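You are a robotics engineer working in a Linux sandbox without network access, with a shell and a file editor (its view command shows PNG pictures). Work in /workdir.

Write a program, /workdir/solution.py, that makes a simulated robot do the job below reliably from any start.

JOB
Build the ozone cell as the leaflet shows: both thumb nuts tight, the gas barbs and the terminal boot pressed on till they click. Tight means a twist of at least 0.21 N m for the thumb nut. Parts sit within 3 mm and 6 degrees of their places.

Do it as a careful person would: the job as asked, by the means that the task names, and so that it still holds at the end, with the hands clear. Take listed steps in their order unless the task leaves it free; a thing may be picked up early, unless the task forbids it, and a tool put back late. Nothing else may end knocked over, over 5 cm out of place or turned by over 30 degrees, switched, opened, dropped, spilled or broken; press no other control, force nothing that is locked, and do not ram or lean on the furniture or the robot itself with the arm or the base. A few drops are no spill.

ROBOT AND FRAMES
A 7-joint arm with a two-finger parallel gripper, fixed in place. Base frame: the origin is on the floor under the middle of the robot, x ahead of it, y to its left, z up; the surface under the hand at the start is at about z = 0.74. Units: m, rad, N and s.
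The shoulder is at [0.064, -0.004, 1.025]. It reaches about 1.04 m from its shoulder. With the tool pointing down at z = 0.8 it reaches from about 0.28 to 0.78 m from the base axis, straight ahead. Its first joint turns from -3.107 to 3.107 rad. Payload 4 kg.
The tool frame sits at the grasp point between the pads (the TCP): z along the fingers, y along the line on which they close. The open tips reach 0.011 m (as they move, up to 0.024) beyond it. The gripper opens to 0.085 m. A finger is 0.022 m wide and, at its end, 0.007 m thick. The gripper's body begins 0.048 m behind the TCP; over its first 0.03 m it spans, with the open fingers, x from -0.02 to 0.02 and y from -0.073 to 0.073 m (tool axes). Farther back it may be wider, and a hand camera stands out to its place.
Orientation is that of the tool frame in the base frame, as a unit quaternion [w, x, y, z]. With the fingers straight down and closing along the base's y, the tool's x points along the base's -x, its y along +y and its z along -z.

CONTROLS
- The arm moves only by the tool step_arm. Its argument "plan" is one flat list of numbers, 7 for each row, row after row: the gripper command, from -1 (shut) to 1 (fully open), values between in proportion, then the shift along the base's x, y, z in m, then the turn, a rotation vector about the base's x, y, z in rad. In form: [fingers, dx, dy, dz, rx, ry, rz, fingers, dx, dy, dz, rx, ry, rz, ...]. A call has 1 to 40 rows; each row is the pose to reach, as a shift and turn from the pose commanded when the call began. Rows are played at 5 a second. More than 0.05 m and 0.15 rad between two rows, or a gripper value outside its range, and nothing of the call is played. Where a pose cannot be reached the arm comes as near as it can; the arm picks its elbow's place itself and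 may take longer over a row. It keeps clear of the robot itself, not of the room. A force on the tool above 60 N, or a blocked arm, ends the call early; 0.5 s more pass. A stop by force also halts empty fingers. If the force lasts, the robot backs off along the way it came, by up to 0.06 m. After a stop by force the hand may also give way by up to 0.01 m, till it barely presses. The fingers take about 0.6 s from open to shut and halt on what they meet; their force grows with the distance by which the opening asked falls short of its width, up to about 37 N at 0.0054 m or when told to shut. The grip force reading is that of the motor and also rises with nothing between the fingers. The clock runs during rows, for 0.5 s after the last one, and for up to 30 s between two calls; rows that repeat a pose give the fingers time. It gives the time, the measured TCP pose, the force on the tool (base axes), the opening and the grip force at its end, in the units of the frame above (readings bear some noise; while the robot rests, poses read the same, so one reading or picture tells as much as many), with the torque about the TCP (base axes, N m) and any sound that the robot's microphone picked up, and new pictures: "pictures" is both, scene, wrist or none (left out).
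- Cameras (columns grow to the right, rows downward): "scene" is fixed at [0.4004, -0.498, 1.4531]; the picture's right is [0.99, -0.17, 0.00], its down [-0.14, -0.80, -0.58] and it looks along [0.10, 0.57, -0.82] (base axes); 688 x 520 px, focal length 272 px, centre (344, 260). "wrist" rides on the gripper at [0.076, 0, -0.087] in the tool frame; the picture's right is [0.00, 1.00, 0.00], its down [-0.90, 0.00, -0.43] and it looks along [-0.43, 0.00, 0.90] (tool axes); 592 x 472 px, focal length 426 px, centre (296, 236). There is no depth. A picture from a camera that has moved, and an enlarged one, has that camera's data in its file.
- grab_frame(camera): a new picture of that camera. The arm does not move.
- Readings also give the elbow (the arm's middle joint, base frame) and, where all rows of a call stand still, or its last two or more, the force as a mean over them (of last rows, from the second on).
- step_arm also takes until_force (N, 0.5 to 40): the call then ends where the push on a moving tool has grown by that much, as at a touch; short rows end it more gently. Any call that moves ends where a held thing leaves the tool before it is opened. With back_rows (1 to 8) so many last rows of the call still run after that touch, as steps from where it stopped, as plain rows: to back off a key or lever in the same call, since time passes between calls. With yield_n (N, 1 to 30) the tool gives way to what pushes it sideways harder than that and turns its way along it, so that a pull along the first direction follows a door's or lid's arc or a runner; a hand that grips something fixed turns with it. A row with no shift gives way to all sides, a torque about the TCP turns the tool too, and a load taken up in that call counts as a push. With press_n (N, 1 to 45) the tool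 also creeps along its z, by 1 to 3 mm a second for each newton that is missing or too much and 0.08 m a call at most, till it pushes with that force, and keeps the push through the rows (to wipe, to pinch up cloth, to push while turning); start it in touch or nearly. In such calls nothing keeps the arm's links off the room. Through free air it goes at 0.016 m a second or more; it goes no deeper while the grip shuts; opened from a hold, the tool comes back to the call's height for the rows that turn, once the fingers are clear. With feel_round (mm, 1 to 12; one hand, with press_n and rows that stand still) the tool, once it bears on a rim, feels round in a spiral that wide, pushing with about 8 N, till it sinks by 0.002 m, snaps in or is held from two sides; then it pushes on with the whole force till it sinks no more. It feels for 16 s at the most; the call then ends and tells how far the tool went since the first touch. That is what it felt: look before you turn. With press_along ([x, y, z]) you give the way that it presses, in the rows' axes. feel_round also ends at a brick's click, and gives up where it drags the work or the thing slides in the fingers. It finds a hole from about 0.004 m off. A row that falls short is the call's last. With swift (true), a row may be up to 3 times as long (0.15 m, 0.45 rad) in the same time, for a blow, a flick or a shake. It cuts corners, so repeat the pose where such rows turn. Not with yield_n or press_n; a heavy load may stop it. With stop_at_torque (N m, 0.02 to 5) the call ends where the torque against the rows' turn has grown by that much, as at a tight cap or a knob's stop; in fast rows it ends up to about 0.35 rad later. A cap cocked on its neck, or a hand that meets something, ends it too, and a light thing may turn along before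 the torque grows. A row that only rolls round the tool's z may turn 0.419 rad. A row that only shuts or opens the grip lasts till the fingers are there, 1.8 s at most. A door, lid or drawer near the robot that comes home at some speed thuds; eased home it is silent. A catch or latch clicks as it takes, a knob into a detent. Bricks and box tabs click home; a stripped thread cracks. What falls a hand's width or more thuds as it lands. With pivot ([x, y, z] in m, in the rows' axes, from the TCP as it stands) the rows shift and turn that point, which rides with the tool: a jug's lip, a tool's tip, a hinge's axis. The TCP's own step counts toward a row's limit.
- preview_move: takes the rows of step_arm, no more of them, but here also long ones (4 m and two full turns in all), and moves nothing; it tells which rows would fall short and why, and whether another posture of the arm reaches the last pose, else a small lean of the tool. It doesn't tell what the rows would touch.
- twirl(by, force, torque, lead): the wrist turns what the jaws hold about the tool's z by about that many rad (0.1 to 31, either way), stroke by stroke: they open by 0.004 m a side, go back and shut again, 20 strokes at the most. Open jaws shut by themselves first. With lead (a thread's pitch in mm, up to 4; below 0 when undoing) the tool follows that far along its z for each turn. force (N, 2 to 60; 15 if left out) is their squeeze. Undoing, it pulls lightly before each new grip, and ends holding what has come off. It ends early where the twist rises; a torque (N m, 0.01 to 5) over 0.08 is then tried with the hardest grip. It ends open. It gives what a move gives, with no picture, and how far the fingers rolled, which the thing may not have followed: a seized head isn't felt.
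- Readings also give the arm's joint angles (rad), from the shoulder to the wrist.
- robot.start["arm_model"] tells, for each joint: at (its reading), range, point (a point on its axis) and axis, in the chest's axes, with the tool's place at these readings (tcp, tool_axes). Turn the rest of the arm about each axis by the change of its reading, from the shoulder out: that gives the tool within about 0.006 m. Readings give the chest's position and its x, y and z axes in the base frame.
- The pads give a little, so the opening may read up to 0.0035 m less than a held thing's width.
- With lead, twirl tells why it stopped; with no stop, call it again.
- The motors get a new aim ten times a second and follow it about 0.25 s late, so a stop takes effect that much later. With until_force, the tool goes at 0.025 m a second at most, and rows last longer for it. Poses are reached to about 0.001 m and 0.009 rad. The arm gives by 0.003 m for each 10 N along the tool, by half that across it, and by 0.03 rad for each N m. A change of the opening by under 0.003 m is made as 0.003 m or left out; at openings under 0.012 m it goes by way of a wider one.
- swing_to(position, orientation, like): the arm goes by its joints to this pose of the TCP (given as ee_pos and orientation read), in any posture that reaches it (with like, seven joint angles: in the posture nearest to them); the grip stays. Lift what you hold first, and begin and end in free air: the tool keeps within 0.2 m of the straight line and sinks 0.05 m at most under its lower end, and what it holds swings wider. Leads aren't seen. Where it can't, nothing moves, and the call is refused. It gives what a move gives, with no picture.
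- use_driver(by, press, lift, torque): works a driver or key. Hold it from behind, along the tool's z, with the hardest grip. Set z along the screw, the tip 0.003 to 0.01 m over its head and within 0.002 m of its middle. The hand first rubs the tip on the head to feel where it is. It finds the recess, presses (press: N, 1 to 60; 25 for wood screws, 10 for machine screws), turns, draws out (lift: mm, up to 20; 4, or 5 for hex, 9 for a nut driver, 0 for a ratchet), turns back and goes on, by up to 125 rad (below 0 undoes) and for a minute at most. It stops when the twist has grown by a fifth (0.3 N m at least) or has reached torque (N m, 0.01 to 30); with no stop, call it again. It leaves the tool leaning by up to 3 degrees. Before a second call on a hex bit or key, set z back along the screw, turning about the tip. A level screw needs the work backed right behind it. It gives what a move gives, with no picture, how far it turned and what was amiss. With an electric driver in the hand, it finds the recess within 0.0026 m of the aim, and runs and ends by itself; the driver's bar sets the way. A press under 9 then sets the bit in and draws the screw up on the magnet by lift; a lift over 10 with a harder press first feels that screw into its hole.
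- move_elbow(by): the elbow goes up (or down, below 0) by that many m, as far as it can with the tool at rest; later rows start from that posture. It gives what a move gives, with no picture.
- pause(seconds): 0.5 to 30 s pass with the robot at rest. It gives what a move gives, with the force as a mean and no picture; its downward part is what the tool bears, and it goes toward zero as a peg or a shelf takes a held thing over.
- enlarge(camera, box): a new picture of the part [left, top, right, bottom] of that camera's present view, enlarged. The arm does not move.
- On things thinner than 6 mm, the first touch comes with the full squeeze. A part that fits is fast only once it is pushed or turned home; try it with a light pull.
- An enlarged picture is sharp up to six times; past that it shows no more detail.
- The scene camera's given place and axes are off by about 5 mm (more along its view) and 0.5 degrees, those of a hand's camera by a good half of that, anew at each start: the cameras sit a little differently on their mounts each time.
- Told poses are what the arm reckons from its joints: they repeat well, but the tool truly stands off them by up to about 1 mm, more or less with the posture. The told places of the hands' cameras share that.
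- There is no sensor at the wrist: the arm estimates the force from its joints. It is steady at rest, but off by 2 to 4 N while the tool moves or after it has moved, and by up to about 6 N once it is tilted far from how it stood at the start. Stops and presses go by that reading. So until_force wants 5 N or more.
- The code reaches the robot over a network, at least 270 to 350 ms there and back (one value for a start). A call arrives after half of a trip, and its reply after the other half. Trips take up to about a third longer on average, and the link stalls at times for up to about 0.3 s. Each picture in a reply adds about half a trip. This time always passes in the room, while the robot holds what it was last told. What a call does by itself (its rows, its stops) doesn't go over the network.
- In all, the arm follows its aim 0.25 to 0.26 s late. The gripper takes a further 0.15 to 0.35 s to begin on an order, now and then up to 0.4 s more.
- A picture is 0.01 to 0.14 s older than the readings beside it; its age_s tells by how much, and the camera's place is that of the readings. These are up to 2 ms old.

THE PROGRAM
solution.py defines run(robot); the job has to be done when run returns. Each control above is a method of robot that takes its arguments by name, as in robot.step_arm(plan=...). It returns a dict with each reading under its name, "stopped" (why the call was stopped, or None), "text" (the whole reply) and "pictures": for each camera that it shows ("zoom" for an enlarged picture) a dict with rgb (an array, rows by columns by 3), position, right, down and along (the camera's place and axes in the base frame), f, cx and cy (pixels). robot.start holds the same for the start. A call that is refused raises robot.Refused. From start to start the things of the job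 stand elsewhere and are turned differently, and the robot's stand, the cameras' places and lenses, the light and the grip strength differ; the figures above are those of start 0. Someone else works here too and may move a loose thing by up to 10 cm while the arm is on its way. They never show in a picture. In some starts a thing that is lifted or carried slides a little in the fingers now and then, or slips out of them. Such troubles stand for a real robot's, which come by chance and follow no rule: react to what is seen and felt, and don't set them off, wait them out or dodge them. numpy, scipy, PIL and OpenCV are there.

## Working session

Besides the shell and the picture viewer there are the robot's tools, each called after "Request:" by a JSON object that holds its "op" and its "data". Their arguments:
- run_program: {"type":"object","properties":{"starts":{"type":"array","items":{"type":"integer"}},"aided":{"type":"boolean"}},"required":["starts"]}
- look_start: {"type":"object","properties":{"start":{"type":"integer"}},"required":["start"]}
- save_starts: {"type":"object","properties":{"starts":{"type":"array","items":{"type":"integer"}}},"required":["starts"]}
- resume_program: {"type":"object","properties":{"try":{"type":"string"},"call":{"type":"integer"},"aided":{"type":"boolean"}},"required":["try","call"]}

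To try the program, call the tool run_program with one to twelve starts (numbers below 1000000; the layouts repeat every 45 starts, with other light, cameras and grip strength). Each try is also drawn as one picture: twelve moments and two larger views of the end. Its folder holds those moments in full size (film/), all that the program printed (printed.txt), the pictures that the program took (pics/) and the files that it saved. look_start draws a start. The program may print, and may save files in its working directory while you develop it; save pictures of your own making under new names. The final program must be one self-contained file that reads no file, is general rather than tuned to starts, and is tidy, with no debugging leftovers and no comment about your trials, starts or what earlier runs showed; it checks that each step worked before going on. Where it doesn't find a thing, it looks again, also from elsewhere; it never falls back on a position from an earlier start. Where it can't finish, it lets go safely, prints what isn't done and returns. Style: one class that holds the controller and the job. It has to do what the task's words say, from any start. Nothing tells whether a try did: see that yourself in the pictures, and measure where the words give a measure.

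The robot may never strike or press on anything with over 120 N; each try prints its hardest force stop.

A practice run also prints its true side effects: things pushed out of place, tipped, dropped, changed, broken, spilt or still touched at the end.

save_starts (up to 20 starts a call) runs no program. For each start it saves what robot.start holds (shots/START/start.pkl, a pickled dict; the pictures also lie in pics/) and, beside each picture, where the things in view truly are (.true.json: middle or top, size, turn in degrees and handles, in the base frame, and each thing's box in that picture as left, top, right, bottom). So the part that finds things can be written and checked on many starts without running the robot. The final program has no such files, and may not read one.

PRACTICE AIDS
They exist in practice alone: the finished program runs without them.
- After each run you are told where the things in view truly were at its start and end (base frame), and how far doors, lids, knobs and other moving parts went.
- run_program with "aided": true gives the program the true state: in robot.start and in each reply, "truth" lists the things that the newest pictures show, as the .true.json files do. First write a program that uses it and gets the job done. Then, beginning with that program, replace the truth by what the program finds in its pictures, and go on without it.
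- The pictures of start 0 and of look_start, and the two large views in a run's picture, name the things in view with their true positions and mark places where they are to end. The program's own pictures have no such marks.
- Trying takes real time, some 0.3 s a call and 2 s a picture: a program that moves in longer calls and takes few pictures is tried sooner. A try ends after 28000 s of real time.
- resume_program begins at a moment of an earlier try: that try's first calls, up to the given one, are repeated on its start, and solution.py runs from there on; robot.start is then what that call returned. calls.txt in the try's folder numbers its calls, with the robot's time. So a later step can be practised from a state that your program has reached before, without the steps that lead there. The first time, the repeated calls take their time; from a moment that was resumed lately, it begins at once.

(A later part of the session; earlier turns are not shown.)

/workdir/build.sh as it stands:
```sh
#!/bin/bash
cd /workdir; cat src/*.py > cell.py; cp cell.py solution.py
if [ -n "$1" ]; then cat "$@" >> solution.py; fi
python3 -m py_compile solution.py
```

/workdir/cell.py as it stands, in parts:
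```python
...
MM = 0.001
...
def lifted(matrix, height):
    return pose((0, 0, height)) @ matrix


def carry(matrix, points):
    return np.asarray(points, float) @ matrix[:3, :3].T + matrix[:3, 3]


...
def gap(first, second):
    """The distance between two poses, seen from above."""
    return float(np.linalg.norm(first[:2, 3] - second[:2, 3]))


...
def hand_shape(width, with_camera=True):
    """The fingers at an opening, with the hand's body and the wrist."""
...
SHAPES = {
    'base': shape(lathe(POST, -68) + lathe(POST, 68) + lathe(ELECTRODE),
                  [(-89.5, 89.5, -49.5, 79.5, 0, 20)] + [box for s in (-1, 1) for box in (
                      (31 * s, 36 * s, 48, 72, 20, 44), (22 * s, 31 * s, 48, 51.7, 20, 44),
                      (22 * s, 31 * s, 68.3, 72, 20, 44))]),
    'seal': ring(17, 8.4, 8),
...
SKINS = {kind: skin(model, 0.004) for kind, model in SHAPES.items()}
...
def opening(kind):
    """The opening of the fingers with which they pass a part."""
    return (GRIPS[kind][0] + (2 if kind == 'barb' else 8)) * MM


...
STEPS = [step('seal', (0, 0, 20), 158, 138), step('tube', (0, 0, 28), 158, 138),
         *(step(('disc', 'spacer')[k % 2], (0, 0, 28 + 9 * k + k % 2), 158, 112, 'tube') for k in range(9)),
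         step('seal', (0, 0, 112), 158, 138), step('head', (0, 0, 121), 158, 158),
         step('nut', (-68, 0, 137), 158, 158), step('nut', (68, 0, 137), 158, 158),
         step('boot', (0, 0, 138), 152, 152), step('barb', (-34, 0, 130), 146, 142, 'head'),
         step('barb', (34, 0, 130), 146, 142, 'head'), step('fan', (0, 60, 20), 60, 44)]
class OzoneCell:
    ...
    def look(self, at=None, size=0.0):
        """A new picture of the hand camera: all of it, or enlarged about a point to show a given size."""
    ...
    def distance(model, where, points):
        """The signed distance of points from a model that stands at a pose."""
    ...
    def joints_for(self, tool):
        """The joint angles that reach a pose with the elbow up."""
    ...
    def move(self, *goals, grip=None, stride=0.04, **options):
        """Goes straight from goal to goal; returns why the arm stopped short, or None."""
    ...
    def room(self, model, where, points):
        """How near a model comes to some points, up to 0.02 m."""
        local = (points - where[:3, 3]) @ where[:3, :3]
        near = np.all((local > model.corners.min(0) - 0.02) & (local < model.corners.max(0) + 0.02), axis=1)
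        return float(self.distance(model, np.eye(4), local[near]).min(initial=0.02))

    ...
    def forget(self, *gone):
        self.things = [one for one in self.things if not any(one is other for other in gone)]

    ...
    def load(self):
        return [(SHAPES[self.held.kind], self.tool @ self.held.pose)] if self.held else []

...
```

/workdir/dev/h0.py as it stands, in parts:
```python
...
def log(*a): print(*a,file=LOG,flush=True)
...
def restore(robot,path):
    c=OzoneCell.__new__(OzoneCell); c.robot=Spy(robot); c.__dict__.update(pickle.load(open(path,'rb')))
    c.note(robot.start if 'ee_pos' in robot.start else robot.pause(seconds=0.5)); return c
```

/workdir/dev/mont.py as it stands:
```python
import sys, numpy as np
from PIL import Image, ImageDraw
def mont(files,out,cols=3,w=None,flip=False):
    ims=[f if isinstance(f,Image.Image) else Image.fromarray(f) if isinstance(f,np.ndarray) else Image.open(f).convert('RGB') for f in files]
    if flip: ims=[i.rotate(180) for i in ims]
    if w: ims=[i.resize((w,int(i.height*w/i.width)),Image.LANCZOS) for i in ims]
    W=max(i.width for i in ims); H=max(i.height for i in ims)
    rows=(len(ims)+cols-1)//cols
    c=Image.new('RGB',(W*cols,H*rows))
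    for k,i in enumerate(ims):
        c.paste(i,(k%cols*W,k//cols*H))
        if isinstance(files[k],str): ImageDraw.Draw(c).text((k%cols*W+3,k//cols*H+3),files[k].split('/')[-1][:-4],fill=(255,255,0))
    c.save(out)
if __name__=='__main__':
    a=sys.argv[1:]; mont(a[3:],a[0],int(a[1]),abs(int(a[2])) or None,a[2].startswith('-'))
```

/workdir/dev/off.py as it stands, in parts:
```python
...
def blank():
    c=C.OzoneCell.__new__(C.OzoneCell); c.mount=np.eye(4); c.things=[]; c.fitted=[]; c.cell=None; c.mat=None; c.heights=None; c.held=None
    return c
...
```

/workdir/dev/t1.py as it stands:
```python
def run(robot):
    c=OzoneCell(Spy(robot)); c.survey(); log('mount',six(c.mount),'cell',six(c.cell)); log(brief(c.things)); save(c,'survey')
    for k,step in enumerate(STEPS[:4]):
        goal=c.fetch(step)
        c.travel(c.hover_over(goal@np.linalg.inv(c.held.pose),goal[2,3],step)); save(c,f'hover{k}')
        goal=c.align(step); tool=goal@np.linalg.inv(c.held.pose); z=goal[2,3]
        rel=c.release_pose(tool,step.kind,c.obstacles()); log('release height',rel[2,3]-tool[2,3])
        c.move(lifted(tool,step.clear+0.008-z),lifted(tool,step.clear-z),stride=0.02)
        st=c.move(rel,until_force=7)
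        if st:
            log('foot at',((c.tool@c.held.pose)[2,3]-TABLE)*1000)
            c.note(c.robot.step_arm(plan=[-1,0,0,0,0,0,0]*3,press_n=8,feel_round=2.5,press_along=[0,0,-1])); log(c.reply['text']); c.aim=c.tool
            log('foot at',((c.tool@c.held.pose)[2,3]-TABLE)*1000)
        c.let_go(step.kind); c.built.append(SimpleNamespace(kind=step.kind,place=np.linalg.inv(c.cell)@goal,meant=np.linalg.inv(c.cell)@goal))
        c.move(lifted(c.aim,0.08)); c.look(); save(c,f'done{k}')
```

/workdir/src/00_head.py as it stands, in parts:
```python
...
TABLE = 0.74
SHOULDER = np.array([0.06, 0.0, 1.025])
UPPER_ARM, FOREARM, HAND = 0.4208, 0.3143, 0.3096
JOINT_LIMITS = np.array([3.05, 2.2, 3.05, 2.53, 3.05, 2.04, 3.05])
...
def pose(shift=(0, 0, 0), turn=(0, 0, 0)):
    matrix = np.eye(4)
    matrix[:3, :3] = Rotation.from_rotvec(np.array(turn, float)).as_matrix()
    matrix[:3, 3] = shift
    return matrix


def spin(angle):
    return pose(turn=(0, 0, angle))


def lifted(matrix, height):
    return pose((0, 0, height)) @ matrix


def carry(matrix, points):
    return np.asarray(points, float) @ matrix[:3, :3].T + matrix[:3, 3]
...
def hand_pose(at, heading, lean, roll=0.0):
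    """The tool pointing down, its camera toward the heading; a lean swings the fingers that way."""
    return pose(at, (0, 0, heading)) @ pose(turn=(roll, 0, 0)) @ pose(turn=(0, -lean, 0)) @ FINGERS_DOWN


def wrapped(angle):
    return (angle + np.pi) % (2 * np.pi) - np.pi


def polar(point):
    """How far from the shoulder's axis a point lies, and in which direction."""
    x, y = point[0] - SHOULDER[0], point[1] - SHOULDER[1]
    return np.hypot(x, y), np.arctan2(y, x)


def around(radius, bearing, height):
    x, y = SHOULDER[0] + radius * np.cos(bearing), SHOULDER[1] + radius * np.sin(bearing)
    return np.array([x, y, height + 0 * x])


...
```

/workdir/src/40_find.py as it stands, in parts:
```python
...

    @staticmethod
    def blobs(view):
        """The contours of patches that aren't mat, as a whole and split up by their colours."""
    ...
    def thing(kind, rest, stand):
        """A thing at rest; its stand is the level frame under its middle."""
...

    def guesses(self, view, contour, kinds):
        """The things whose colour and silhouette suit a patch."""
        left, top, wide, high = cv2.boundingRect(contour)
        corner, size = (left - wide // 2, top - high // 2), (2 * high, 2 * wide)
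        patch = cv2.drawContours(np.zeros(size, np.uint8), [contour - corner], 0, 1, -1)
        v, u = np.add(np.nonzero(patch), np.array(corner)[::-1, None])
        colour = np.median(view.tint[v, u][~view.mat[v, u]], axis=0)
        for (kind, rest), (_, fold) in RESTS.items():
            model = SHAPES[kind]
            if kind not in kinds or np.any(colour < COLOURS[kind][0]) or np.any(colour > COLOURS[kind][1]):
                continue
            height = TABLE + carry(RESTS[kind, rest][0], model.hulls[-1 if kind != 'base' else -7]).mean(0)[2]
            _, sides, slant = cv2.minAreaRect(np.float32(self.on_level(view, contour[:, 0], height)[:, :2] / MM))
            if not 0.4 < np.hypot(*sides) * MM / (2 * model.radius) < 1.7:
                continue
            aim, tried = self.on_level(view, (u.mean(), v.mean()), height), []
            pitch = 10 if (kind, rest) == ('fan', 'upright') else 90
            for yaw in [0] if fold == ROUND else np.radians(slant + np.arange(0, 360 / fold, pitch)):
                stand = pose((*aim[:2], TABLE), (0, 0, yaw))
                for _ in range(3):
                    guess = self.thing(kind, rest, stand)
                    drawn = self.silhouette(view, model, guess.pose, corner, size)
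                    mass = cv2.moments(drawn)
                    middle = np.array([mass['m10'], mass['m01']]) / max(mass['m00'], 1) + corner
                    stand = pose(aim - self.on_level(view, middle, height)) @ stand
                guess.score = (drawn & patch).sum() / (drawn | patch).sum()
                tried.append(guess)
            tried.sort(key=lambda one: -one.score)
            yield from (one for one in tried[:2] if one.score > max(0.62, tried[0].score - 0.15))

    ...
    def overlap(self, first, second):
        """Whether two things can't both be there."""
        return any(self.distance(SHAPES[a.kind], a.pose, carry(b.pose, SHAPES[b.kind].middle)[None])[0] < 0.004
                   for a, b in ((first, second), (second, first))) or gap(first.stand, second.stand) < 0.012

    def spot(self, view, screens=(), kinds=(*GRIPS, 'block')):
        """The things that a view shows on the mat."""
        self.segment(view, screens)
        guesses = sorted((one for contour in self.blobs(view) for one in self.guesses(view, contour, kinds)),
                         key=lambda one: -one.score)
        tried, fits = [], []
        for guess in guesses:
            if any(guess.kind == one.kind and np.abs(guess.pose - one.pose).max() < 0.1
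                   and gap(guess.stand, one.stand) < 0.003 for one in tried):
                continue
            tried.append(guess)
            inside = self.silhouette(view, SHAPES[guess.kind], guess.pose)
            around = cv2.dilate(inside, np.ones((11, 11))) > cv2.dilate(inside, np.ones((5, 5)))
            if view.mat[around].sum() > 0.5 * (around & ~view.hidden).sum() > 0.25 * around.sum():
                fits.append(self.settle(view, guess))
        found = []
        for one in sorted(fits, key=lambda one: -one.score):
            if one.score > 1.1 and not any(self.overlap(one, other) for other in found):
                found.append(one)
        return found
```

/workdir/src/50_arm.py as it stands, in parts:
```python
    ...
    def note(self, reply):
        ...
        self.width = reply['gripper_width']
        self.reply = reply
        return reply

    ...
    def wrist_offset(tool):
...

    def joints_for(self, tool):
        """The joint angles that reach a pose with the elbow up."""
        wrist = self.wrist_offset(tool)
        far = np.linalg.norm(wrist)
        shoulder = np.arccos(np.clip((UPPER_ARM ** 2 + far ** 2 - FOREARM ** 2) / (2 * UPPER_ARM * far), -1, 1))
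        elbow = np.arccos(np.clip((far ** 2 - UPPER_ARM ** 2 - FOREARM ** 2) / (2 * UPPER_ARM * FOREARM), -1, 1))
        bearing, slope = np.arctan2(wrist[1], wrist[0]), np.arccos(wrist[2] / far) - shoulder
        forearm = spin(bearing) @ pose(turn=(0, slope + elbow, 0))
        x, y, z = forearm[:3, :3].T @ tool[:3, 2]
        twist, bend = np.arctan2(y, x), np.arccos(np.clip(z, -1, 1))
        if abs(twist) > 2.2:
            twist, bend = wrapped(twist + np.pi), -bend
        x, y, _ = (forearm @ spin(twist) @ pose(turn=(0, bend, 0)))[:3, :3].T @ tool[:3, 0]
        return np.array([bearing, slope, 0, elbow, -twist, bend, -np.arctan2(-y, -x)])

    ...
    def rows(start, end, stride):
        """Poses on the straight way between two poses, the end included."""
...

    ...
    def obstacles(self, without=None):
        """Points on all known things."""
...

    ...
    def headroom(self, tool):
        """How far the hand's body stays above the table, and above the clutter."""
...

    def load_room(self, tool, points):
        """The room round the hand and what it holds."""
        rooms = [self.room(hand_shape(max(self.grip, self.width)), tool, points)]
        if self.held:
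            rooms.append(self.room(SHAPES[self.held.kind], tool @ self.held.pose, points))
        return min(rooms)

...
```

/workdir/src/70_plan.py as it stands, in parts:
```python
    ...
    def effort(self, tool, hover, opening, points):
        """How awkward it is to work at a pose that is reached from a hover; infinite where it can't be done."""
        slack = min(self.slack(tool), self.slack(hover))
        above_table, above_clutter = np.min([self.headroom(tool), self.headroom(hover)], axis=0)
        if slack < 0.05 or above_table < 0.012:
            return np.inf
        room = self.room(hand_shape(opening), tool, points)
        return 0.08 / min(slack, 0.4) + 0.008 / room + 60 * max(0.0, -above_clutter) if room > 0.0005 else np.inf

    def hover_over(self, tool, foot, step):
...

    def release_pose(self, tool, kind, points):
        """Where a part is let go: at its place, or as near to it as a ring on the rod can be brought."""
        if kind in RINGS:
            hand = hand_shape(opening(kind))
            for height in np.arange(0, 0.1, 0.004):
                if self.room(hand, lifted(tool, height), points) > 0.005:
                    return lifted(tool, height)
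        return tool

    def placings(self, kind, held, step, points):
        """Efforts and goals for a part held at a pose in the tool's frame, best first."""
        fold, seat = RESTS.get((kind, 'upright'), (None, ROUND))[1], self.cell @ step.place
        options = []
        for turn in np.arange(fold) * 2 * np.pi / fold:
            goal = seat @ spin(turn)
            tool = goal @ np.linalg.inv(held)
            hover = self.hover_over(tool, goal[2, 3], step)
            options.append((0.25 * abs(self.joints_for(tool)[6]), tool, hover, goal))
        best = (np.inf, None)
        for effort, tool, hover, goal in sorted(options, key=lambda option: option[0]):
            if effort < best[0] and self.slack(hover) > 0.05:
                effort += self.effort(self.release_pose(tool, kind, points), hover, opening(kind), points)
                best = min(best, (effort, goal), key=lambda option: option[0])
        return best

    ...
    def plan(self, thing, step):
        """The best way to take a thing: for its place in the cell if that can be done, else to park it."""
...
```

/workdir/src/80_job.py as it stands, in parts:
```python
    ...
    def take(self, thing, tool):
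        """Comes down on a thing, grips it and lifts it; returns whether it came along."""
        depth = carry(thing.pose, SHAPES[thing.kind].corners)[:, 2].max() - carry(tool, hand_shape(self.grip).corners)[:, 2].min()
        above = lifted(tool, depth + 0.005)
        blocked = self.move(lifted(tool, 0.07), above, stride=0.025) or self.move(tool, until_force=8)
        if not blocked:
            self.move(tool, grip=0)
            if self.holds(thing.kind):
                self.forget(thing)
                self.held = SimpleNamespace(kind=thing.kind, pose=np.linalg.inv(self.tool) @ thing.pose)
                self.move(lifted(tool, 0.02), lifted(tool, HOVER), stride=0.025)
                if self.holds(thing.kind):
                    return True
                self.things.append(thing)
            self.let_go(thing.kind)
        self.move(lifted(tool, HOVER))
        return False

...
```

Request:
{"op": "run_program", "data": {"starts": [2]}}

```text
start 2: the program crashed; ended at 264 s after 120 calls; force stops 0; side effects: none; picture: runs/009_start2/film.png
truly, at the start (base frame, m): cell base middle [0.453, -0.141, 0.819], turned 178.0 degrees; tube seal middle [0.371, 0.101, 0.744], turned -75.0 degrees; tube seal middle [0.331, -0.004, 0.744], turned 104.0 degrees; ceramic tube middle [0.307, -0.135, 0.782], turned 131.0 degrees; cooling disc middle [0.535, -0.018, 0.745], turned 23.0 degrees; cell spacer middle [0.468, 0.195, 0.744], turned 151.0 degrees; cooling disc middle [0.523, 0.324, 0.745], turned -162.0 degrees; cell spacer middle [0.446, 0.292, 0.744], turned -148.0 degrees; cooling disc middle [0.593, 0.192, 0.745], turned 142.0 degrees; cell spacer middle [0.619, 0.078, 0.744], turned 162.0 degrees; cooling disc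 middle [0.303, 0.236, 0.745], turned 140.0 degrees; cell spacer middle [0.625, -0.076, 0.744], turned 108.0 degrees; cooling disc middle [0.423, 0.029, 0.745], turned 66.0 degrees; cell head middle [0.501, -0.314, 0.75], turned -101.0 degrees; cell fan middle [0.45, -0.518, 0.77], turned -120.0 degrees; thumb nut middle [0.321, -0.405, 0.747], turned 82.0 degrees
truly, at the end (base frame, m): cell base middle [0.453, -0.141, 0.819], turned 178.0 degrees; tube seal middle [0.371, 0.101, 0.744], turned -75.0 degrees; tube seal middle [0.322, 0.009, 0.744], turned 105.0 degrees; ceramic tube middle [0.307, -0.135, 0.782], turned 131.0 degrees; cooling disc middle [0.535, -0.018, 0.745], turned 23.0 degrees; cooling disc middle [0.593, 0.192, 0.745], turned 142.0 degrees; cell spacer middle [0.619, 0.078, 0.744], turned 162.0 degrees; cooling disc middle [0.303, 0.236, 0.745], turned 140.0 degrees; cell spacer middle [0.625, -0.076, 0.744], turned 108.0 degrees; cooling disc middle [0.423, 0.029, 0.745], turned 66.0 degrees; cell head middle [0.501, -0.314, 0.75], turned -101.0 degrees; cell fan middle [0.45, -0.518, 0.77], turned -120.0 degrees; thumb nut middle [0.321, -0.405, 0.747], turned 82.0 degrees; gas barb middle [0.375, -0.397, 0.748], turned -56.0 degrees; thumb nut middle [0.674, -0.15, 0.747], turned 106.0 degrees; gas barb middle [0.371, -0.575, 0.748], turned -110.0 degrees
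Traceback (most recent call last):
  File "solution.py", line 1012, in run
    goal=c.fetch(step)
  File "solution.py", line 882, in fetch
    raise RuntimeError(f'the {step.kind} could not be taken')
RuntimeError: the seal could not be taken
```

```bash
cd /workdir/runs/009_start2 && sed -n 22,85p log.txt | cut -c1-330
```

```text
   #22 grab_frame
      fit ['base'] d [ 2.37 -1.67 -0.02 -0.02  0.   -0.19] 0.74
      fit ['base'] d [ 0.01 -0.01  0.   -0.01  0.    0.01] 0.74
      fit ['base'] d [ 0.01 -0.    0.   -0.01  0.    0.02] 0.74
      fit ['base'] d [ 0.01 -0.    0.   -0.01  0.    0.02] 0.74
observe  -> (spacer/u[444. 294.]s1.81 seal/u[368. 105.]s1.71 disc/u[521. 326.]s1.64 disc/u[589. 195.]s1.63 disc/u[301. 239.]s1.61 fan/u[305. 251.]s1.16 fan/u[580. 207.]s1.13) 0.3s
observe  -> (spacer/u[445. 295.]s1.86 spacer/u[467. 199.]s1.84 spacer/u[617.  81.]s1.81 seal/u[370. 105.]s1.75 disc/u[522. 327.]s1.71 spacer/u[622. -72.]s1.64 disc/u[591. 195.]s1.62 disc/u[421.  33.]s1.54 fan/u[425.  46.]s1.16) 0.4s
observe  -> (spacer/u[468. 199.]s1.80 spacer/u[618.  81.]s1.80 spacer/u[624. -73.]s1.79 seal/u[371. 106.]s1.75 spacer/u[446. 296.]s1.75 disc/u[592. 195.]s1.74 seal/u[331.   1.]s1.72 disc/u[303. 240.]s1.63 disc/u[422.  33.]s1.61 disc/u[523. 327.]s1.59 disc/u[534. -14.]s1.59 nut/u[ 671. -146.]s1.55 fan/u[316. 239.]s1.13) 0.6s
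observe  -> (spacer/u[625. -73.]s1.83 spacer/u[620.  81.]s1.82 seal/u[372. 105.]s1.75 disc/u[536. -14.]s1.72 seal/u[332.   0.]s1.72 nut/u[ 673. -147.]s1.69 boot/l[ 697. -367.]s1.64 disc/u[423.  32.]s1.61 disc/u[594. 195.]s1.57 disc/u[524. 327.]s1.53 block/u[ 592. -348.]s1.14 fan/u[527. 313.]s1.10) 0.6s
observe  -> (spacer/u[627. -73.]s1.81 head/u[ 502. -311.]s1.75 seal/u[373. 105.]s1.71 nut/u[ 675. -148.]s1.70 spacer/u[621.  81.]s1.70 seal/u[333.   0.]s1.66 block/u[ 587. -367.]s1.65 boot/l[ 699. -368.]s1.60 disc/u[424.  32.]s1.58 disc/u[536. -14.]s1.57 disc/u[596. 195.]s1.57 fan/u[434.  23.]s1.19) 0.7s
observe  -> (head/u[ 502. -312.]s1.79 spacer/u[627. -74.]s1.75 nut/u[ 322. -402.]s1.64 spacer/u[622.  80.]s1.63 nut/u[ 676. -149.]s1.58 boot/l[ 700. -369.]s1.57 fan/u[ 450. -516.]s1.57 block/u[ 589. -368.]s1.45 barb/l[ 372. -571.]s1.32 barb/l[ 376. -393.]s1.25 nut/u[ 301. -121.]s1.22) 0.6s
observe  -> (nut/u[ 323. -403.]s1.70 block/u[ 596. -369.]s1.69 fan/u[ 451. -517.]s1.67 boot/l[ 702. -369.]s1.63 barb/l[ 378. -395.]s1.40 fan/l[ 864. -520.]s1.31 barb/l[ 742. -291.]s1.23 barb/l[ 373. -572.]s1.20 fan/u[ 845. -520.]s1.19) 0.4s
observe  -> (spacer/u[619.  78.]s1.80 seal/u[331.  -2.]s1.78 spacer/u[624. -76.]s1.68 disc/u[534. -17.]s1.61 disc/u[423.  30.]s1.59) 0.4s
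observe  -> (tube/u[ 306. -133.]s1.87 spacer/u[625. -76.]s1.80 seal/u[332.  -2.]s1.77 seal/u[372. 103.]s1.76 spacer/u[619.  78.]s1.68 disc/u[535. -17.]s1.64 disc/u[423.  30.]s1.53 tube/l[ 280. -123.]s1.26) 0.3s
observe  -> (seal/u[332.  -1.]s1.79 disc/u[423.  31.]s1.71 head/u[ 500. -312.]s1.62) 0.2s
observe  -> (tube/u[ 306. -133.]s1.86 spacer/u[624. -75.]s1.73 boot/l[ 696. -369.]s1.73 head/u[ 500. -312.]s1.70 disc/u[535. -16.]s1.64 nut/u[ 672. -149.]s1.60 nut/u[ 319. -401.]s1.55 block/u[ 585. -362.]s1.48 tube/l[ 747. -155.]s1.38) 0.5s
mount [-1.85 -3.07 -6.8   0.19  0.   -0.03] cell [ 452.89 -124.3   739.96    0.01    0.08  177.31]
(spacer/u[468. 199.]s1.80 spacer/u[446. 296.]s1.75 disc/u[592. 195.]s1.74 disc/u[303. 240.]s1.63 fan/u[316. 239.]s1.13 disc/u[524. 327.]s1.53 fan/u[527. 313.]s1.10 fan/u[ 451. -517.]s1.67 barb/l[ 378. -395.]s1.40 fan/l[ 864. -520.]s1.31 barb/l[ 742. -291.]s1.23 barb/l[ 373. -572.]s1.20 fan/u[ 845. -520.]s1.19 seal/u[372. 103.]s1
== saved survey at call 22
plan (seal/u[332.  -1.]s1.79 seal) -> plan(2.83 direct=True lean=10) 2.6s
   #23 step_arm 18r  t 60.1 [333.5   0.4 864.9] F [ 1. -0.  0.] w 0.042 0.1  
   #24 grab_frame
observe  -> (seal/u[331.  -2.]s1.79) 0.1s
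confirm (seal/u[332.  -1.]s1.79) -> seal/u[331.  -2.]s1.79 0.1s
plan (seal/u[331.  -2.]s1.79 seal) -> plan(2.61 direct=True lean=10) 2.6s
   #25 step_arm 5r  t 65.2 [332.3  -1.  776.4] F [ 0. -1.  2.] w 0.042 0.1  
   #26 step_arm 1r {'until_force': 8} t 66.5 [332.4  -1.2 765.5] F [ 0. -0.  2.] w 0.042 0.0  
   #27 step_arm 1r  t 68.5 [332.7  -1.1 765.9] F [ 0. -0.  2.] w 0.0276 27.4  
   #28 step_arm 1r  t 69.9 [332.7  -1.1 765.9] F [1. 0. 2.] w 0.0416 0.2  
   #29 step_arm 3r  t 71.4 [332.6  -0.6 865.7] F [ 1.  0. -0.] w 0.042 0.0  
take (seal/u[331.  -2.]s1.79 T[332.8  -1.  766.1]) -> False 0.0s
plan (seal/u[331.  -2.]s1.79 seal) -> plan(2.61 direct=True lean=10) 2.5s
   #30 step_arm 1r  t 75.0 [332.7  -0.8 866.2] F [ 1. -1. -1.] w 0.042 0.1  
   #31 grab_frame
observe  -> (seal/u[330.  -1.]s1.77) 0.1s
confirm (seal/u[331.  -2.]s1.79) -> seal/u[330.  -1.]s1.77 0.1s
plan (seal/u[330.  -1.]s1.77 seal) -> plan(2.61 direct=True lean=10) 2.5s
   #32 step_arm 5r  t 80.1 [331.5  -0.3 775.5] F [ 1. -1.  2.] w 0.0416 0.1  
   #33 step_arm 1r {'until_force': 8} t 81.3 [331.8  -0.5 765.8] F [-1. -1.  2.] w 0.0416 0.1  
   #34 step_arm 1r  t 83.3 [331.9  -0.4 766.3] F [-0. -1.  4.] w 0.0268 31.6  
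   #35 step_arm 1r  t 84.7 [331.6  -0.5 765.5] F [ 0. -1.  2.] w 0.042 0.1  
   #36 step_arm 3r  t 86.2 [331.7  -0.1 866.1] F [-0. -1. -3.] w 0.042 0.0  
take (seal/u[330.  -1.]s1.77 T[332.1  -0.1 766.1]) -> False 0.0s
plan (seal/u[330.  -1.]s1.77 seal) -> plan(2.61 direct=True lean=10) 2.6s
   #37 step_arm 1r  t 89.8 [331.5  -0.2 865.9] F [ 0. -0. -3.] w 0.042 0.1  
   #38 grab_frame
observe  -> (seal/u[330.  -0.]s1.78) 0.1s
confirm (seal/u[330.  -1.]s1.77) -> seal/u[330.  -0.]s1.78 0.1s
plan (seal/u[330.  -0.]s1.78 seal) -> plan(2.61 direct=True lean=10) 2.5s
   #39 step_arm 5r  t 94.9 [331.5   0.9 775.5] F [ 0. -0.  2.] w 0.042 0.0  
   #40 step_arm 1r {'until_force': 8} t 96.2 [331.2   1.  766. ] F [0. 0. 2.] w 0.042 0.0  
   #41 step_arm 1r  t 98.3 [331.7   0.8 766.8] F [ 1. -0.  2.] w 0.0268 31.5  
   #42 step_arm 1r  t 99.8 [331.5   0.9 765.8] F [ 0. -0.  1.] w 0.042 0.0  
   #43 step_arm 3r  t 101.2 [331.5   0.9 865.8] F [ 1. -0. -0.] w 0.042 0.0  
take (seal/u[330.  -0.]s1.78 T[331.6   0.9 766.1]) -> False 0.0s
plan (seal/u[330.  -0.]s1.78 seal) -> plan(2.61 direct=True lean=10) 2.6s
   #44 step_arm 1r  t 104.9 [331.4   0.9 865.7] F [ 1. -0. -0.] w 0.042 0.1  
   #45 grab_frame
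observe  -> (seal/u[329.   1.]s1.78) 0.1s
confirm (seal/u[330.  -0.]s1.78) -> seal/u[329.   1.]s1.78 0.1s
plan (seal/u[329.   1.]s1.78 seal) -> plan(2.61 direct=True lean=10) 2.7s
   #46 step_arm 5r  t 110.2 [330.7   1.4 776.2] F [ 2. -1.  1.] w 0.042 0.1  
   #47 step_arm 1r {'until_force': 8} t 111.5 [330.3   1.5 765.1] F [ 1. -0.  2.] w 0.042 0.1  
   #48 step_arm 1r  t 113.4 [330.4   1.6 765.9] F [ 1. -0.  2.] w 0.0272 27.0  
```

```bash
cd /workdir && cat > dev/t2.py <<'E'
def run(robot):
    c=restore(robot,'/workdir/runs/009_start2/state_survey.pkl'); c.aim=c.tool; T=c.aim; c.grip=0.042
    for w in (34,33.5,33,32.5,32,30,0):
        c.move(T,grip=w*MM); c.move(lifted(T,0.03)); log('cmd',w,c.width,c.reply['grip_force'])
        c.look(carry(c.tool,(0,0,0.019)),0.055)
        c.move(lifted(T,0.004)); c.move(T); c.move(T,grip=0.042)
E
./build.sh dev/h0.py dev/t2.py
```

```text
(no output)
```

Request:
{"op": "resume_program", "data": {"try": "009_start2", "call": 26}}

```text
start 2: the program ran to its end; ended at 113 s after 42 calls; force stops 0; side effects: none; picture: runs/010_start2/film.png
truly, at the start (base frame, m): cell base middle [0.453, -0.141, 0.819], turned 178.0 degrees; tube seal middle [0.371, 0.101, 0.744], turned -75.0 degrees; tube seal middle [0.331, -0.004, 0.744], turned 104.0 degrees; ceramic tube middle [0.307, -0.135, 0.782], turned 131.0 degrees; cooling disc middle [0.535, -0.018, 0.745], turned 23.0 degrees; cell spacer middle [0.468, 0.195, 0.744], turned 151.0 degrees; cooling disc middle [0.523, 0.324, 0.745], turned -162.0 degrees; cell spacer middle [0.446, 0.292, 0.744], turned -148.0 degrees; cooling disc middle [0.593, 0.192, 0.745], turned 142.0 degrees; cell spacer middle [0.619, 0.078, 0.744], turned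 162.0 degrees; cooling disc middle [0.303, 0.236, 0.745], turned 140.0 degrees; cell spacer middle [0.625, -0.076, 0.744], turned 108.0 degrees; cooling disc middle [0.423, 0.029, 0.745], turned 66.0 degrees; cell head middle [0.501, -0.314, 0.75], turned -101.0 degrees; cell fan middle [0.45, -0.518, 0.77], turned -120.0 degrees; thumb nut middle [0.321, -0.405, 0.747], turned 82.0 degrees
truly, at the end (base frame, m): cell base middle [0.453, -0.141, 0.819], turned 178.0 degrees; tube seal middle [0.371, 0.101, 0.744], turned -75.0 degrees; tube seal middle [0.331, -0.003, 0.744], turned 105.0 degrees; ceramic tube middle [0.307, -0.135, 0.782], turned 131.0 degrees; cooling disc middle [0.535, -0.018, 0.745], turned 23.0 degrees; cooling disc middle [0.593, 0.192, 0.745], turned 142.0 degrees; cell spacer middle [0.619, 0.078, 0.744], turned 162.0 degrees; cooling disc middle [0.303, 0.236, 0.745], turned 140.0 degrees; cell spacer middle [0.625, -0.076, 0.744], turned 108.0 degrees; cooling disc middle [0.423, 0.029, 0.745], turned 66.0 degrees; cell head middle [0.501, -0.314, 0.75], turned -101.0 degrees; cell fan middle [0.45, -0.518, 0.77], turned -120.0 degrees; thumb nut middle [0.321, -0.405, 0.747], turned 82.0 degrees; gas barb middle [0.375, -0.397, 0.748], turned -56.0 degrees; thumb nut middle [0.674, -0.15, 0.747], turned 106.0 degrees; gas barb middle [0.371, -0.575, 0.748], turned -110.0 degrees
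```

```bash
cd /workdir/runs/010_start2 && grep -A0 cmd log.txt; python3 /workdir/dev/mont.py /tmp/a.png 4 380 $(ls pics/*zoom.png)
```

```text
cmd 34 0.034 0.1
--
cmd 33.5 0.034 0.2
--
cmd 33 0.0332 1.0
--
cmd 32.5 0.0332 0.4
--
cmd 32 0.0324 1.2
--
cmd 30 0.032 4.0
--
cmd 0 0.0268 31.9
```

View /tmp/a.png

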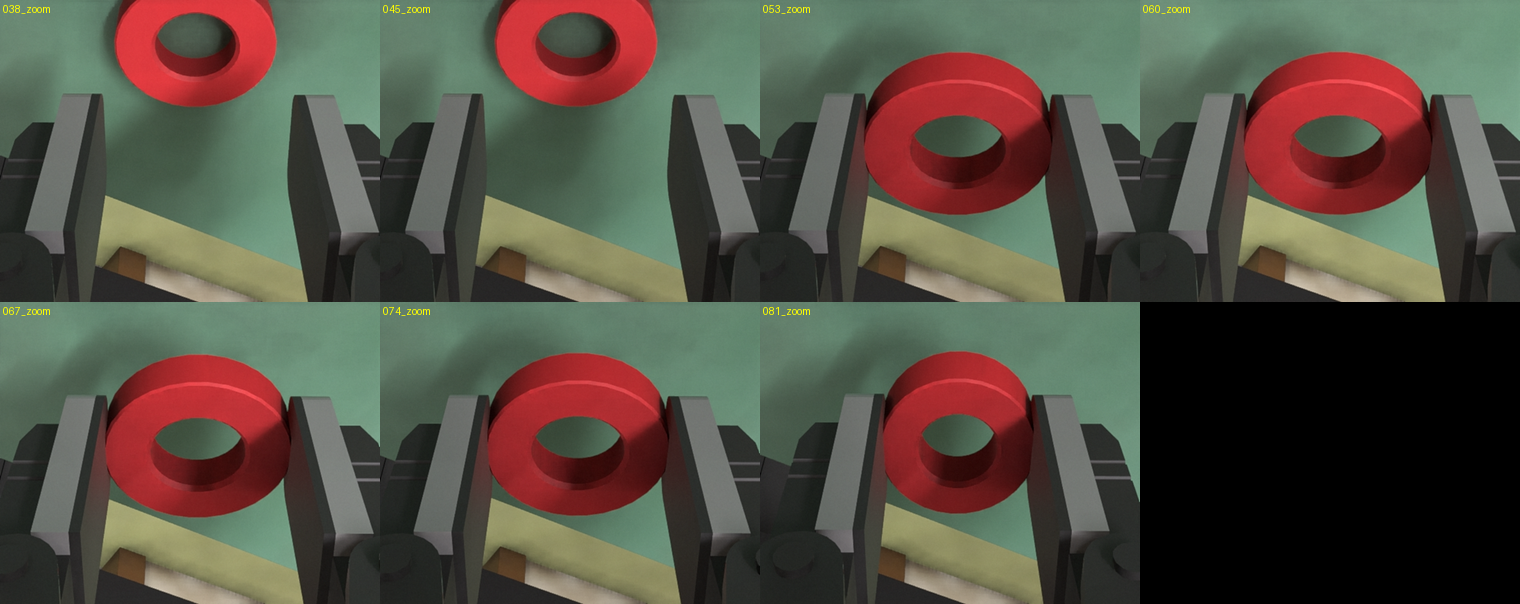

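```bash
cd /workdir && python3 - <<'E'
p='/workdir/src/70_plan.py'; s=open(p).read()
s=s.replace("""        return 0.08 / min(slack, 0.4) + 0.008 / room + 60 * max(0.0, -above_clutter) if room > 0.0005 else np.inf
""","""        if room < 0.0005:
            return np.inf
        return max(0.0, 0.08 / slack - 0.3) + max(0.0, 0.008 / room - 0.7) + max(0.0, -60 * above_clutter)
""")
s=s.replace("""            hand = hand_shape(opening(kind))
            for height in np.arange(0, 0.1, 0.004):
                if self.room(hand, lifted(tool, height), points) > 0.005:
""","""            rod = carry(self.cell, [(0, 0, z) for z in np.arange(0.02, 0.1521, 0.004)])
            for height in np.arange(0, 0.1, 0.004):
                if self.room(hand_shape(opening(kind)), lifted(tool, height), rod) > 0.012:
""").replace("def release_pose(self, tool, kind, points)","def release_pose(self, tool, kind)").replace("self.release_pose(tool, kind, points)","self.release_pose(tool, kind)")
open(p,'w').write(s)
p='/workdir/src/40_find.py'; s=open(p).read()
s=s.replace("if one.score > 1.1 and not","if one.score > (1.15 if one.kind == 'barb' else 1.4) and not")
s=s.replace("""        return any(self.distance(SHAPES[a.kind], a.pose, carry(b.pose, SHAPES[b.kind].middle)[None])[0] < 0.004
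                   for a, b in ((first, second), (second, first))) or gap(first.stand, second.stand) < 0.012
""","""        if gap(first.stand, second.stand) > SHAPES[first.kind].radius + SHAPES[second.kind].radius:
            return False
        return gap(first.stand, second.stand) < 0.012 or any(
            self.distance(SHAPES[a.kind], a.pose, carry(b.pose, SKINS[b.kind])).min() < -0.0035
            for a, b in ((first, second), (second, first)))
""")
open(p,'w').write(s)
p='/workdir/src/80_job.py'; s=open(p).read()
s=s.replace("self.move(tool, grip=0)","self.move(tool, grip=0.031 if thing.kind == 'seal' else 0)")
open(p,'w').write(s)
E
sed -i 's/c.release_pose(tool,step.kind,c.obstacles())/c.release_pose(tool,step.kind)/' dev/t1.py; ./build.sh dev/h0.py dev/t1.py
cd dev && cat > t_prof.py <<'E'
from off import *
import cProfile,pstats,time
c=blank(); c.__dict__.update(pickle.load(open('/workdir/runs/009_start2/state_survey.pkl','rb'))); c.width=0.085
c.things=[t for t in c.things if t.score>1.4 or t.kind=='barb']
def f():
    for st in STEPS:
        t=max((t for t in c.things if t.kind==st.kind),key=lambda t:t.score); t0=time.time(); p=c.plan(t,st)
        tool=p.goal@np.linalg.inv(t.pose)@p.tool
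        print(st.kind,round(p.effort,2),p.direct,round(np.degrees(np.arccos(-p.tool[2,2]))),c.joints_for(p.tool),c.joints_for(tool),round(time.time()-t0,2))
        c.built.append(SimpleNamespace(kind=st.kind,place=st.place,meant=st.place)); c.forget(t)
cProfile.run('f()','/tmp/prof'); pstats.Stats('/tmp/prof').sort_stats('cumtime').print_stats(14)
E
python3 t_prof.py | cut -c1-170
```

```text
seal 0.78 True 10 [0.08 0.59 0.   2.28 0.17 0.43 0.28] [-0.31  0.72  0.    1.77  0.    0.82 -0.  ] 0.13
tube 0.72 True 0 [-0.49  0.36  0.    2.35  0.    0.44  2.33] [-0.31  0.5   0.    1.91  0.    0.74 -0.  ] 0.11
disc 0.18 True 0 [0.35 0.91 0.   1.39 0.   0.84 1.74] [-0.31  0.62  0.    1.96  0.    0.56 -0.  ] 0.05
spacer 0.2 True 0 [ 0.45  0.73  0.    1.83 -0.    0.58  1.64] [-0.31  0.6   0.    1.95  0.    0.59 -0.  ] 0.05
disc 0.21 True 0 [0.08 0.63 0.   2.13 0.   0.37 2.01] [-0.31  0.59  0.    1.95  0.    0.61 -0.  ] 0.05
spacer 0.18 True 0 [ 0.65  0.78  0.    1.71 -0.    0.65  1.44] [-0.31  0.56  0.    1.94  0.    0.64 -0.  ] 0.04
disc 0.22 True 0 [-0.03  0.77  0.    1.75  0.    0.62  2.13] [-0.31  0.55  0.    1.93  0.    0.66 -0.  ] 0.05
spacer 0.26 True 0 [-0.13  0.91  0.    1.38  0.    0.85  2.23] [-0.31  0.52  0.    1.92  0.    0.7  -0.  ] 0.04
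disc 0.2 True 0 [0.78 0.61 0.   2.21 0.   0.32 1.32] [-0.31  0.51  0.    1.92  0.    0.71 -0.  ] 0.04
spacer 2.21 True 0 [ 0.14  0.91  0.    1.4  -0.    0.84  1.96] [-0.31  0.49  0.    1.9   0.    0.75 -0.  ] 0.51
disc 0.15 True 0 [0.61 0.92 0.   1.39 0.   0.84 1.48] [-0.31  0.48  0.    1.9   0.    0.77 -0.  ] 0.04
seal 1.31 True 0 [0.32 0.59 0.   2.25 0.   0.3  1.78] [-0.31  0.45  0.    1.88  0.    0.81 -0.  ] 0.34
head 0.43 True 0 [-0.62  0.86  0.    1.51 -0.    0.77  1.98] [-0.31  0.44  0.    1.87  0.    0.84  0.26] 0.01
nut 0.62 True 0 [-0.24  1.03  0.    1.08  0.    1.03  2.33] [-0.27  0.53  0.    1.61  0.    1.   -0.04] 0.05
nut 0.71 True 0 [-1.    0.76  0.    1.74 -0.    0.64  2.57] [-0.36  0.28  0.    2.04  0.    0.83  0.05] 0.05
boot 2.89 True 10 [-0.49  1.18  0.    0.77  0.08  1.05  2.66] [ 0.45  1.01  0.    1.82  1.05  1.56 -2.86] 0.04
barb 2.79 True 10 [-0.91  0.93  0.    1.34 -0.03  1.03 -0.13] [ 0.34  1.1   0.    1.43  0.94  1.78 -2.65] 0.06
barb 5.84 True 20 [-0.28  1.09  0.    1.01  0.34  0.81  2.16] [-1.11  0.83  0.    1.93 -0.95  1.43  2.81] 0.05
fan 1.09 True 10 [-0.96  0.92  0.    1.23 -0.09  0.84 -2.65] [-0.55  0.63  0.    1.79 -0.2   0.81 -0.92] 0.04
Tue Dec 29 13:42:49 2026    /tmp/prof

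         938831 function calls (938565 primitive calls) in 1.752 seconds

   Ordered by: cumulative time
   List reduced from 196 to 14 due to restriction <14>

   ncalls  tottime  percall  cumtime  percall filename:lineno(function)
        1    0.000    0.000    1.752    1.752 {built-in method builtins.exec}
        1    0.000    0.000    1.752    1.752 <string>:1(<module>)
        1    0.003    0.003    1.752    1.752 /workdir/dev/t_prof.py:5(f)
       19    0.007    0.000    1.736    0.091 /workdir/cell.py:828(plan)
     1039    0.009    0.000    1.216    0.001 /workdir/cell.py:770(effort)
     1299    0.257    0.000    1.053    0.001 /workdir/cell.py:598(room)
       38    0.006    0.000    0.795    0.021 /workdir/cell.py:795(placings)
     1299    0.212    0.000    0.561    0.000 /workdir/cell.py:286(distance)
     4040    0.090    0.000    0.308    0.000 /workdir/cell.py:548(joints_for)
    34806    0.293    0.000    0.293    0.000 {method 'reduce' of 'numpy.ufunc' objects}
     2539    0.008    0.000    0.210    0.000 /workdir/cell.py:563(slack)
    16887    0.047    0.000    0.185    0.000 {built-in method builtins.sum}
```

```bash
cd /workdir && python3 - <<'E'
p='/workdir/src/50_arm.py'; s=open(p).read()
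a=s.index("    def joints_for"); b=s.index("    @staticmethod\n    def rows")
s=s[:a]+'''    def joints_for(self, tool, like=np.zeros(7)):
        """The joint angles that reach a pose with the elbow up; the wrist is bent the way nearest to a posture."""
        wrist = self.wrist_offset(tool)
        far = np.linalg.norm(wrist)
        shoulder = np.arccos(np.clip((UPPER_ARM ** 2 + far ** 2 - FOREARM ** 2) / (2 * UPPER_ARM * far), -1, 1))
        elbow = np.arccos(np.clip((far ** 2 - UPPER_ARM ** 2 - FOREARM ** 2) / (2 * UPPER_ARM * FOREARM), -1, 1))
        bearing, slope = np.arctan2(wrist[1], wrist[0]), np.arccos(wrist[2] / far) - shoulder
        hand = (spin(bearing) @ pitch(slope + elbow)).T @ tool
        twist, bend = np.arctan2(hand[1, 2], hand[0, 2]), np.arccos(np.clip(hand[2, 2], -1, 1))
        roll = np.arctan2(hand[2, 1], hand[2, 0])
        postures = [np.array([bearing, slope, 0, elbow, wrapped(flip - twist), sign * bend, wrapped(roll + flip)])
                    for sign, flip in ((1, 0), (-1, np.pi))]
        return min(postures, key=lambda joints: np.abs(joints - like)[4:] @ (1.2, 0.5, 1))

    @staticmethod
    def tool_at(joints):
        shoulder = pose(SHOULDER) @ spin(joints[0]) @ pitch(joints[1]) @ spin(-joints[2])
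        wrist = lifted(pitch(joints[3]), UPPER_ARM) @ lifted(spin(-joints[4]), FOREARM) @ pitch(joints[5])
        return shoulder @ wrist @ lifted(spin(np.pi - joints[6]), HAND)

    def slack(self, tool, like=np.zeros(7)):
        """How far the arm is from its limits and from a stretched elbow or wrist at a pose, in rad."""
        joints = self.joints_for(tool, like)
        return min(np.min(JOINT_LIMITS - np.abs(joints)), joints[3] - 0.2, abs(joints[5]) - 0.1)

'''+s[b:]
a=s.index("    def load_room")
s=s[:a]+'''    def passage(self, tool, points):
        """The room round the hand and its load on their way, which should pass over anything that stands on the mat."""
        models = [(hand_shape(self.grip if not self.held else opening(self.held.kind)), tool)]
        models += [(SHAPES[self.held.kind], tool @ self.held.pose)] if self.held else []
        lowest = min(carry(where, model.corners)[:, 2].min() for model, where in models)
        return min(lowest - TABLE - 0.075, self.headroom(tool)[1] + 0.01, *(self.room(*one, points) for one in models))

    def raised(self, tool, level):
        """A pose brought up to a level and drawn in toward the shoulder."""
        radius, bearing = polar(tool[:3, 3])
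        tool = pose(around(min(radius, 0.66), bearing, max(level, tool[2, 3])) - tool[:3, 3]) @ tool
        wrist = self.wrist_offset(tool)
        excess = max(0.0, 1 - np.sqrt(0.715 ** 2 - wrist[2] ** 2) / np.hypot(*wrist[:2]))
        return pose((*(-excess * wrist[:2]), 0)) @ tool

    def travel(self, goal, grip=None):
        """Goes to a pose in free air, no higher than the things on the way call for."""
        points, now, then = self.obstacles(), np.array(self.reply['joint angles']), self.joints_for(goal)
        regrip = grip is not None and grip != self.grip
        self.grip = grip if regrip else self.grip
        enough, ways = min(0.015, self.passage(self.aim, points) - 0.002, self.passage(goal, points) - 0.002), []
        for level in (None, *(max(self.aim[2, 3], goal[2, 3]) + np.arange(-1, 6) * 0.03)):
            start, end = (tool if level is None else self.raised(tool, level) for tool in (self.aim, goal))
            first, last = self.joints_for(start, now), self.joints_for(end, then)
            postures = np.linspace(first, last, 3 + int(np.max(np.abs(last - first) / (0.06, 0.06, 1, 0.08, 0.12, 0.12, 0.2))))
            way = [*self.rows(self.aim, start, 0.04), *map(self.tool_at, postures), *self.rows(end, goal, 0.04)]
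            ways.append((min(self.passage(tool, points) for tool in way), start, postures, end))
            if ways[-1][0] >= enough:
                break
        _, start, postures, end = max(ways, key=lambda way: way[0])
        stop = self.move(start) if regrip or not np.allclose(start, self.aim) else None
        stop = stop or self.swing(postures, end)
        return stop or (None if np.allclose(end, goal) else self.move(goal))

    def swing(self, postures, goal):
        """Goes through postures by the joints, in as many swings as it takes to keep to them."""
        tools = [self.tool_at(joints) for joints in postures]
        places = np.array([tool[:3, 3] for tool in tools])
        astray = np.linalg.norm(places - np.linspace(places[0], places[-1], len(places)), axis=1).max()
        if len(postures) > 4 and (astray > 0.15 or places[:, 2].min() < places[[0, -1], 2].min() - 0.03):
            half = len(postures) // 2
            return self.swing(postures[:half + 1], tools[half]) or self.swing(postures[half:], goal)
        if np.abs(postures[-1] - self.reply['joint angles']).max() < 0.15:
            return self.move(goal)
        try:
            orientation = np.roll(Rotation.from_matrix(goal[:3, :3]).as_quat(), 1)
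            self.note(self.robot.swing_to(position=goal[:3, 3].tolist(), orientation=orientation.tolist(),
                                          like=postures[-1].tolist()))
        except self.robot.Refused:
            return self.move(*tools[1:-1], goal)
        self.aim = self.tool if self.reply['stopped'] else goal
        return self.reply['stopped']
'''
open(p,'w').write(s)
p='/workdir/src/00_head.py'; s=open(p).read()
s=s.replace('''def spin(angle):
    return pose(turn=(0, 0, angle))
''','''def spin(angle):
    cos, sin = np.cos(angle), np.sin(angle)
    return np.array([[cos, -sin, 0, 0], [sin, cos, 0, 0], [0, 0, 1, 0], [0, 0, 0, 1]])


def pitch(angle):
    cos, sin = np.cos(angle), np.sin(angle)
    return np.array([[cos, 0, sin, 0], [0, 1, 0, 0], [-sin, 0, cos, 0], [0, 0, 0, 1]])
''').replace("pose(turn=(0, -lean, 0))","pitch(-lean)")
open(p,'w').write(s)
p='/workdir/src/40_find.py'; s=open(p).read()
s=s.replace("pitch = 10","apart = 10").replace("fold, pitch))","fold, apart))")
open(p,'w').write(s)
p='/workdir/src/70_plan.py'; s=open(p).read()
s=s.replace("slack = min(self.slack(tool), self.slack(hover))","slack = min(self.slack(tool, self.joints_for(hover)), self.slack(hover))")
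open(p,'w').write(s)
E
./build.sh dev/h0.py dev/t1.py; cd dev; python3 - <<'E'
from off import *
c=blank(); r=np.random.default_rng(0); e=0
for _ in range(300):
    T=hand_pose(around(r.uniform(.45,.6),r.uniform(-1,1),.9),r.uniform(-3,3),r.uniform(0,.5)); q=c.joints_for(T); e=max(e,abs(c.tool_at(q)-T).max())
print(e, c.joints_for(hand_pose((0.3382, 0.3254, 1.0662),np.pi,0)))
E
python3 t_prof.py | head -19 | tail -5| cut -c1-170
```

```text
0.0007636034619854515 [0.86 0.29 0.   1.46 0.   1.4  2.28]
nut 0.71 True 0 [-1.    0.76  0.    1.74 -0.    0.64  2.57] [-0.36  0.28  0.    2.04  0.    0.83  0.05] 0.05
boot 2.11 True 10 [-0.49  1.18  0.    0.77  0.08  1.05  2.66] [ 0.45  1.01  0.    1.82 -2.09 -1.56  0.28] 0.05
barb 2.23 True 10 [-0.91  0.93  0.    1.34 -0.03  1.03 -0.13] [ 0.42  1.01  0.    1.71 -2.07 -1.6   0.37] 0.06
barb 5.2 True 20 [-0.28  1.09  0.    1.01  0.34  0.81  2.16] [-1.11  0.83  0.    1.93  2.19 -1.43 -0.33] 0.05
fan 1.09 True 10 [-0.96  0.92  0.    1.23 -0.09  0.84 -2.65] [-0.55  0.63  0.    1.79 -0.2   0.81 -0.92] 0.04
```

Request:
{"op": "run_program", "data": {"starts": [2]}}

```text
start 2: the program crashed; ended at 190 s after 80 calls; force stops 0; side effects: cell spacer3 is still touched; cell seal1 does not stay where it was left; picture: runs/011_start2/film.png
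truly, at the start (base frame, m): cell base middle [0.453, -0.141, 0.819], turned 178.0 degrees; tube seal middle [0.371, 0.101, 0.744], turned -75.0 degrees; tube seal middle [0.331, -0.004, 0.744], turned 104.0 degrees; ceramic tube middle [0.307, -0.135, 0.782], turned 131.0 degrees; cooling disc middle [0.535, -0.018, 0.745], turned 23.0 degrees; cell spacer middle [0.468, 0.195, 0.744], turned 151.0 degrees; cooling disc middle [0.523, 0.324, 0.745], turned -162.0 degrees; cell spacer middle [0.446, 0.292, 0.744], turned -148.0 degrees; cooling disc middle [0.593, 0.192, 0.745], turned 142.0 degrees; cell spacer middle [0.619, 0.078, 0.744], turned 162.0 degrees; cooling disc middle [0.303, 0.236, 0.745], turned 140.0 degrees; cell spacer middle [0.625, -0.076, 0.744], turned 108.0 degrees; cooling disc middle [0.423, 0.029, 0.745], turned 66.0 degrees; cell head middle [0.501, -0.314, 0.75], turned -101.0 degrees; cell fan middle [0.45, -0.518, 0.77], turned -120.0 degrees; thumb nut middle [0.321, -0.405, 0.747], turned 82.0 degrees
truly, at the end (base frame, m): cell base middle [0.442, -0.135, 0.83], turned 176.0 degrees; tube seal middle [0.371, 0.101, 0.744], turned -75.0 degrees; tube seal middle [0.436, -0.119, 0.877], turned 56.0 degrees; ceramic tube middle [0.413, -0.118, 0.921], turned -153.0 degrees; cooling disc middle [0.535, -0.018, 0.745], turned 23.0 degrees; cell spacer middle [0.468, 0.195, 0.744], turned 151.0 degrees; cooling disc middle [0.523, 0.324, 0.745], turned -162.0 degrees; cell spacer middle [0.446, 0.292, 0.744], turned -148.0 degrees; cooling disc middle [0.593, 0.192, 0.745], turned 142.0 degrees; cooling disc middle [0.303, 0.236, 0.745], turned 140.0 degrees; cell spacer middle [0.43, -0.115, 0.926], turned 98.0 degrees; cooling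 disc middle [0.42, -0.105, 0.773], turned 98.0 degrees; cell head middle [0.501, -0.314, 0.75], turned -101.0 degrees; cell fan middle [0.45, -0.518, 0.77], turned -120.0 degrees; thumb nut middle [0.321, -0.405, 0.747], turned 82.0 degrees; gas barb middle [0.375, -0.397, 0.748], turned -56.0 degrees
Traceback (most recent call last):
  File "solution.py", line 1037, in run
    goal=c.align(step); tool=goal@np.linalg.inv(c.held.pose); z=goal[2,3]
                             ~~~~^~~~~~~~~~~~~~~~~~~~~~~~~~~
ValueError: matmul: Input operand 0 does not have enough dimensions (has 0, gufunc core with signature (n?,k),(k,m?)->(n?,m?) requires 1)
```

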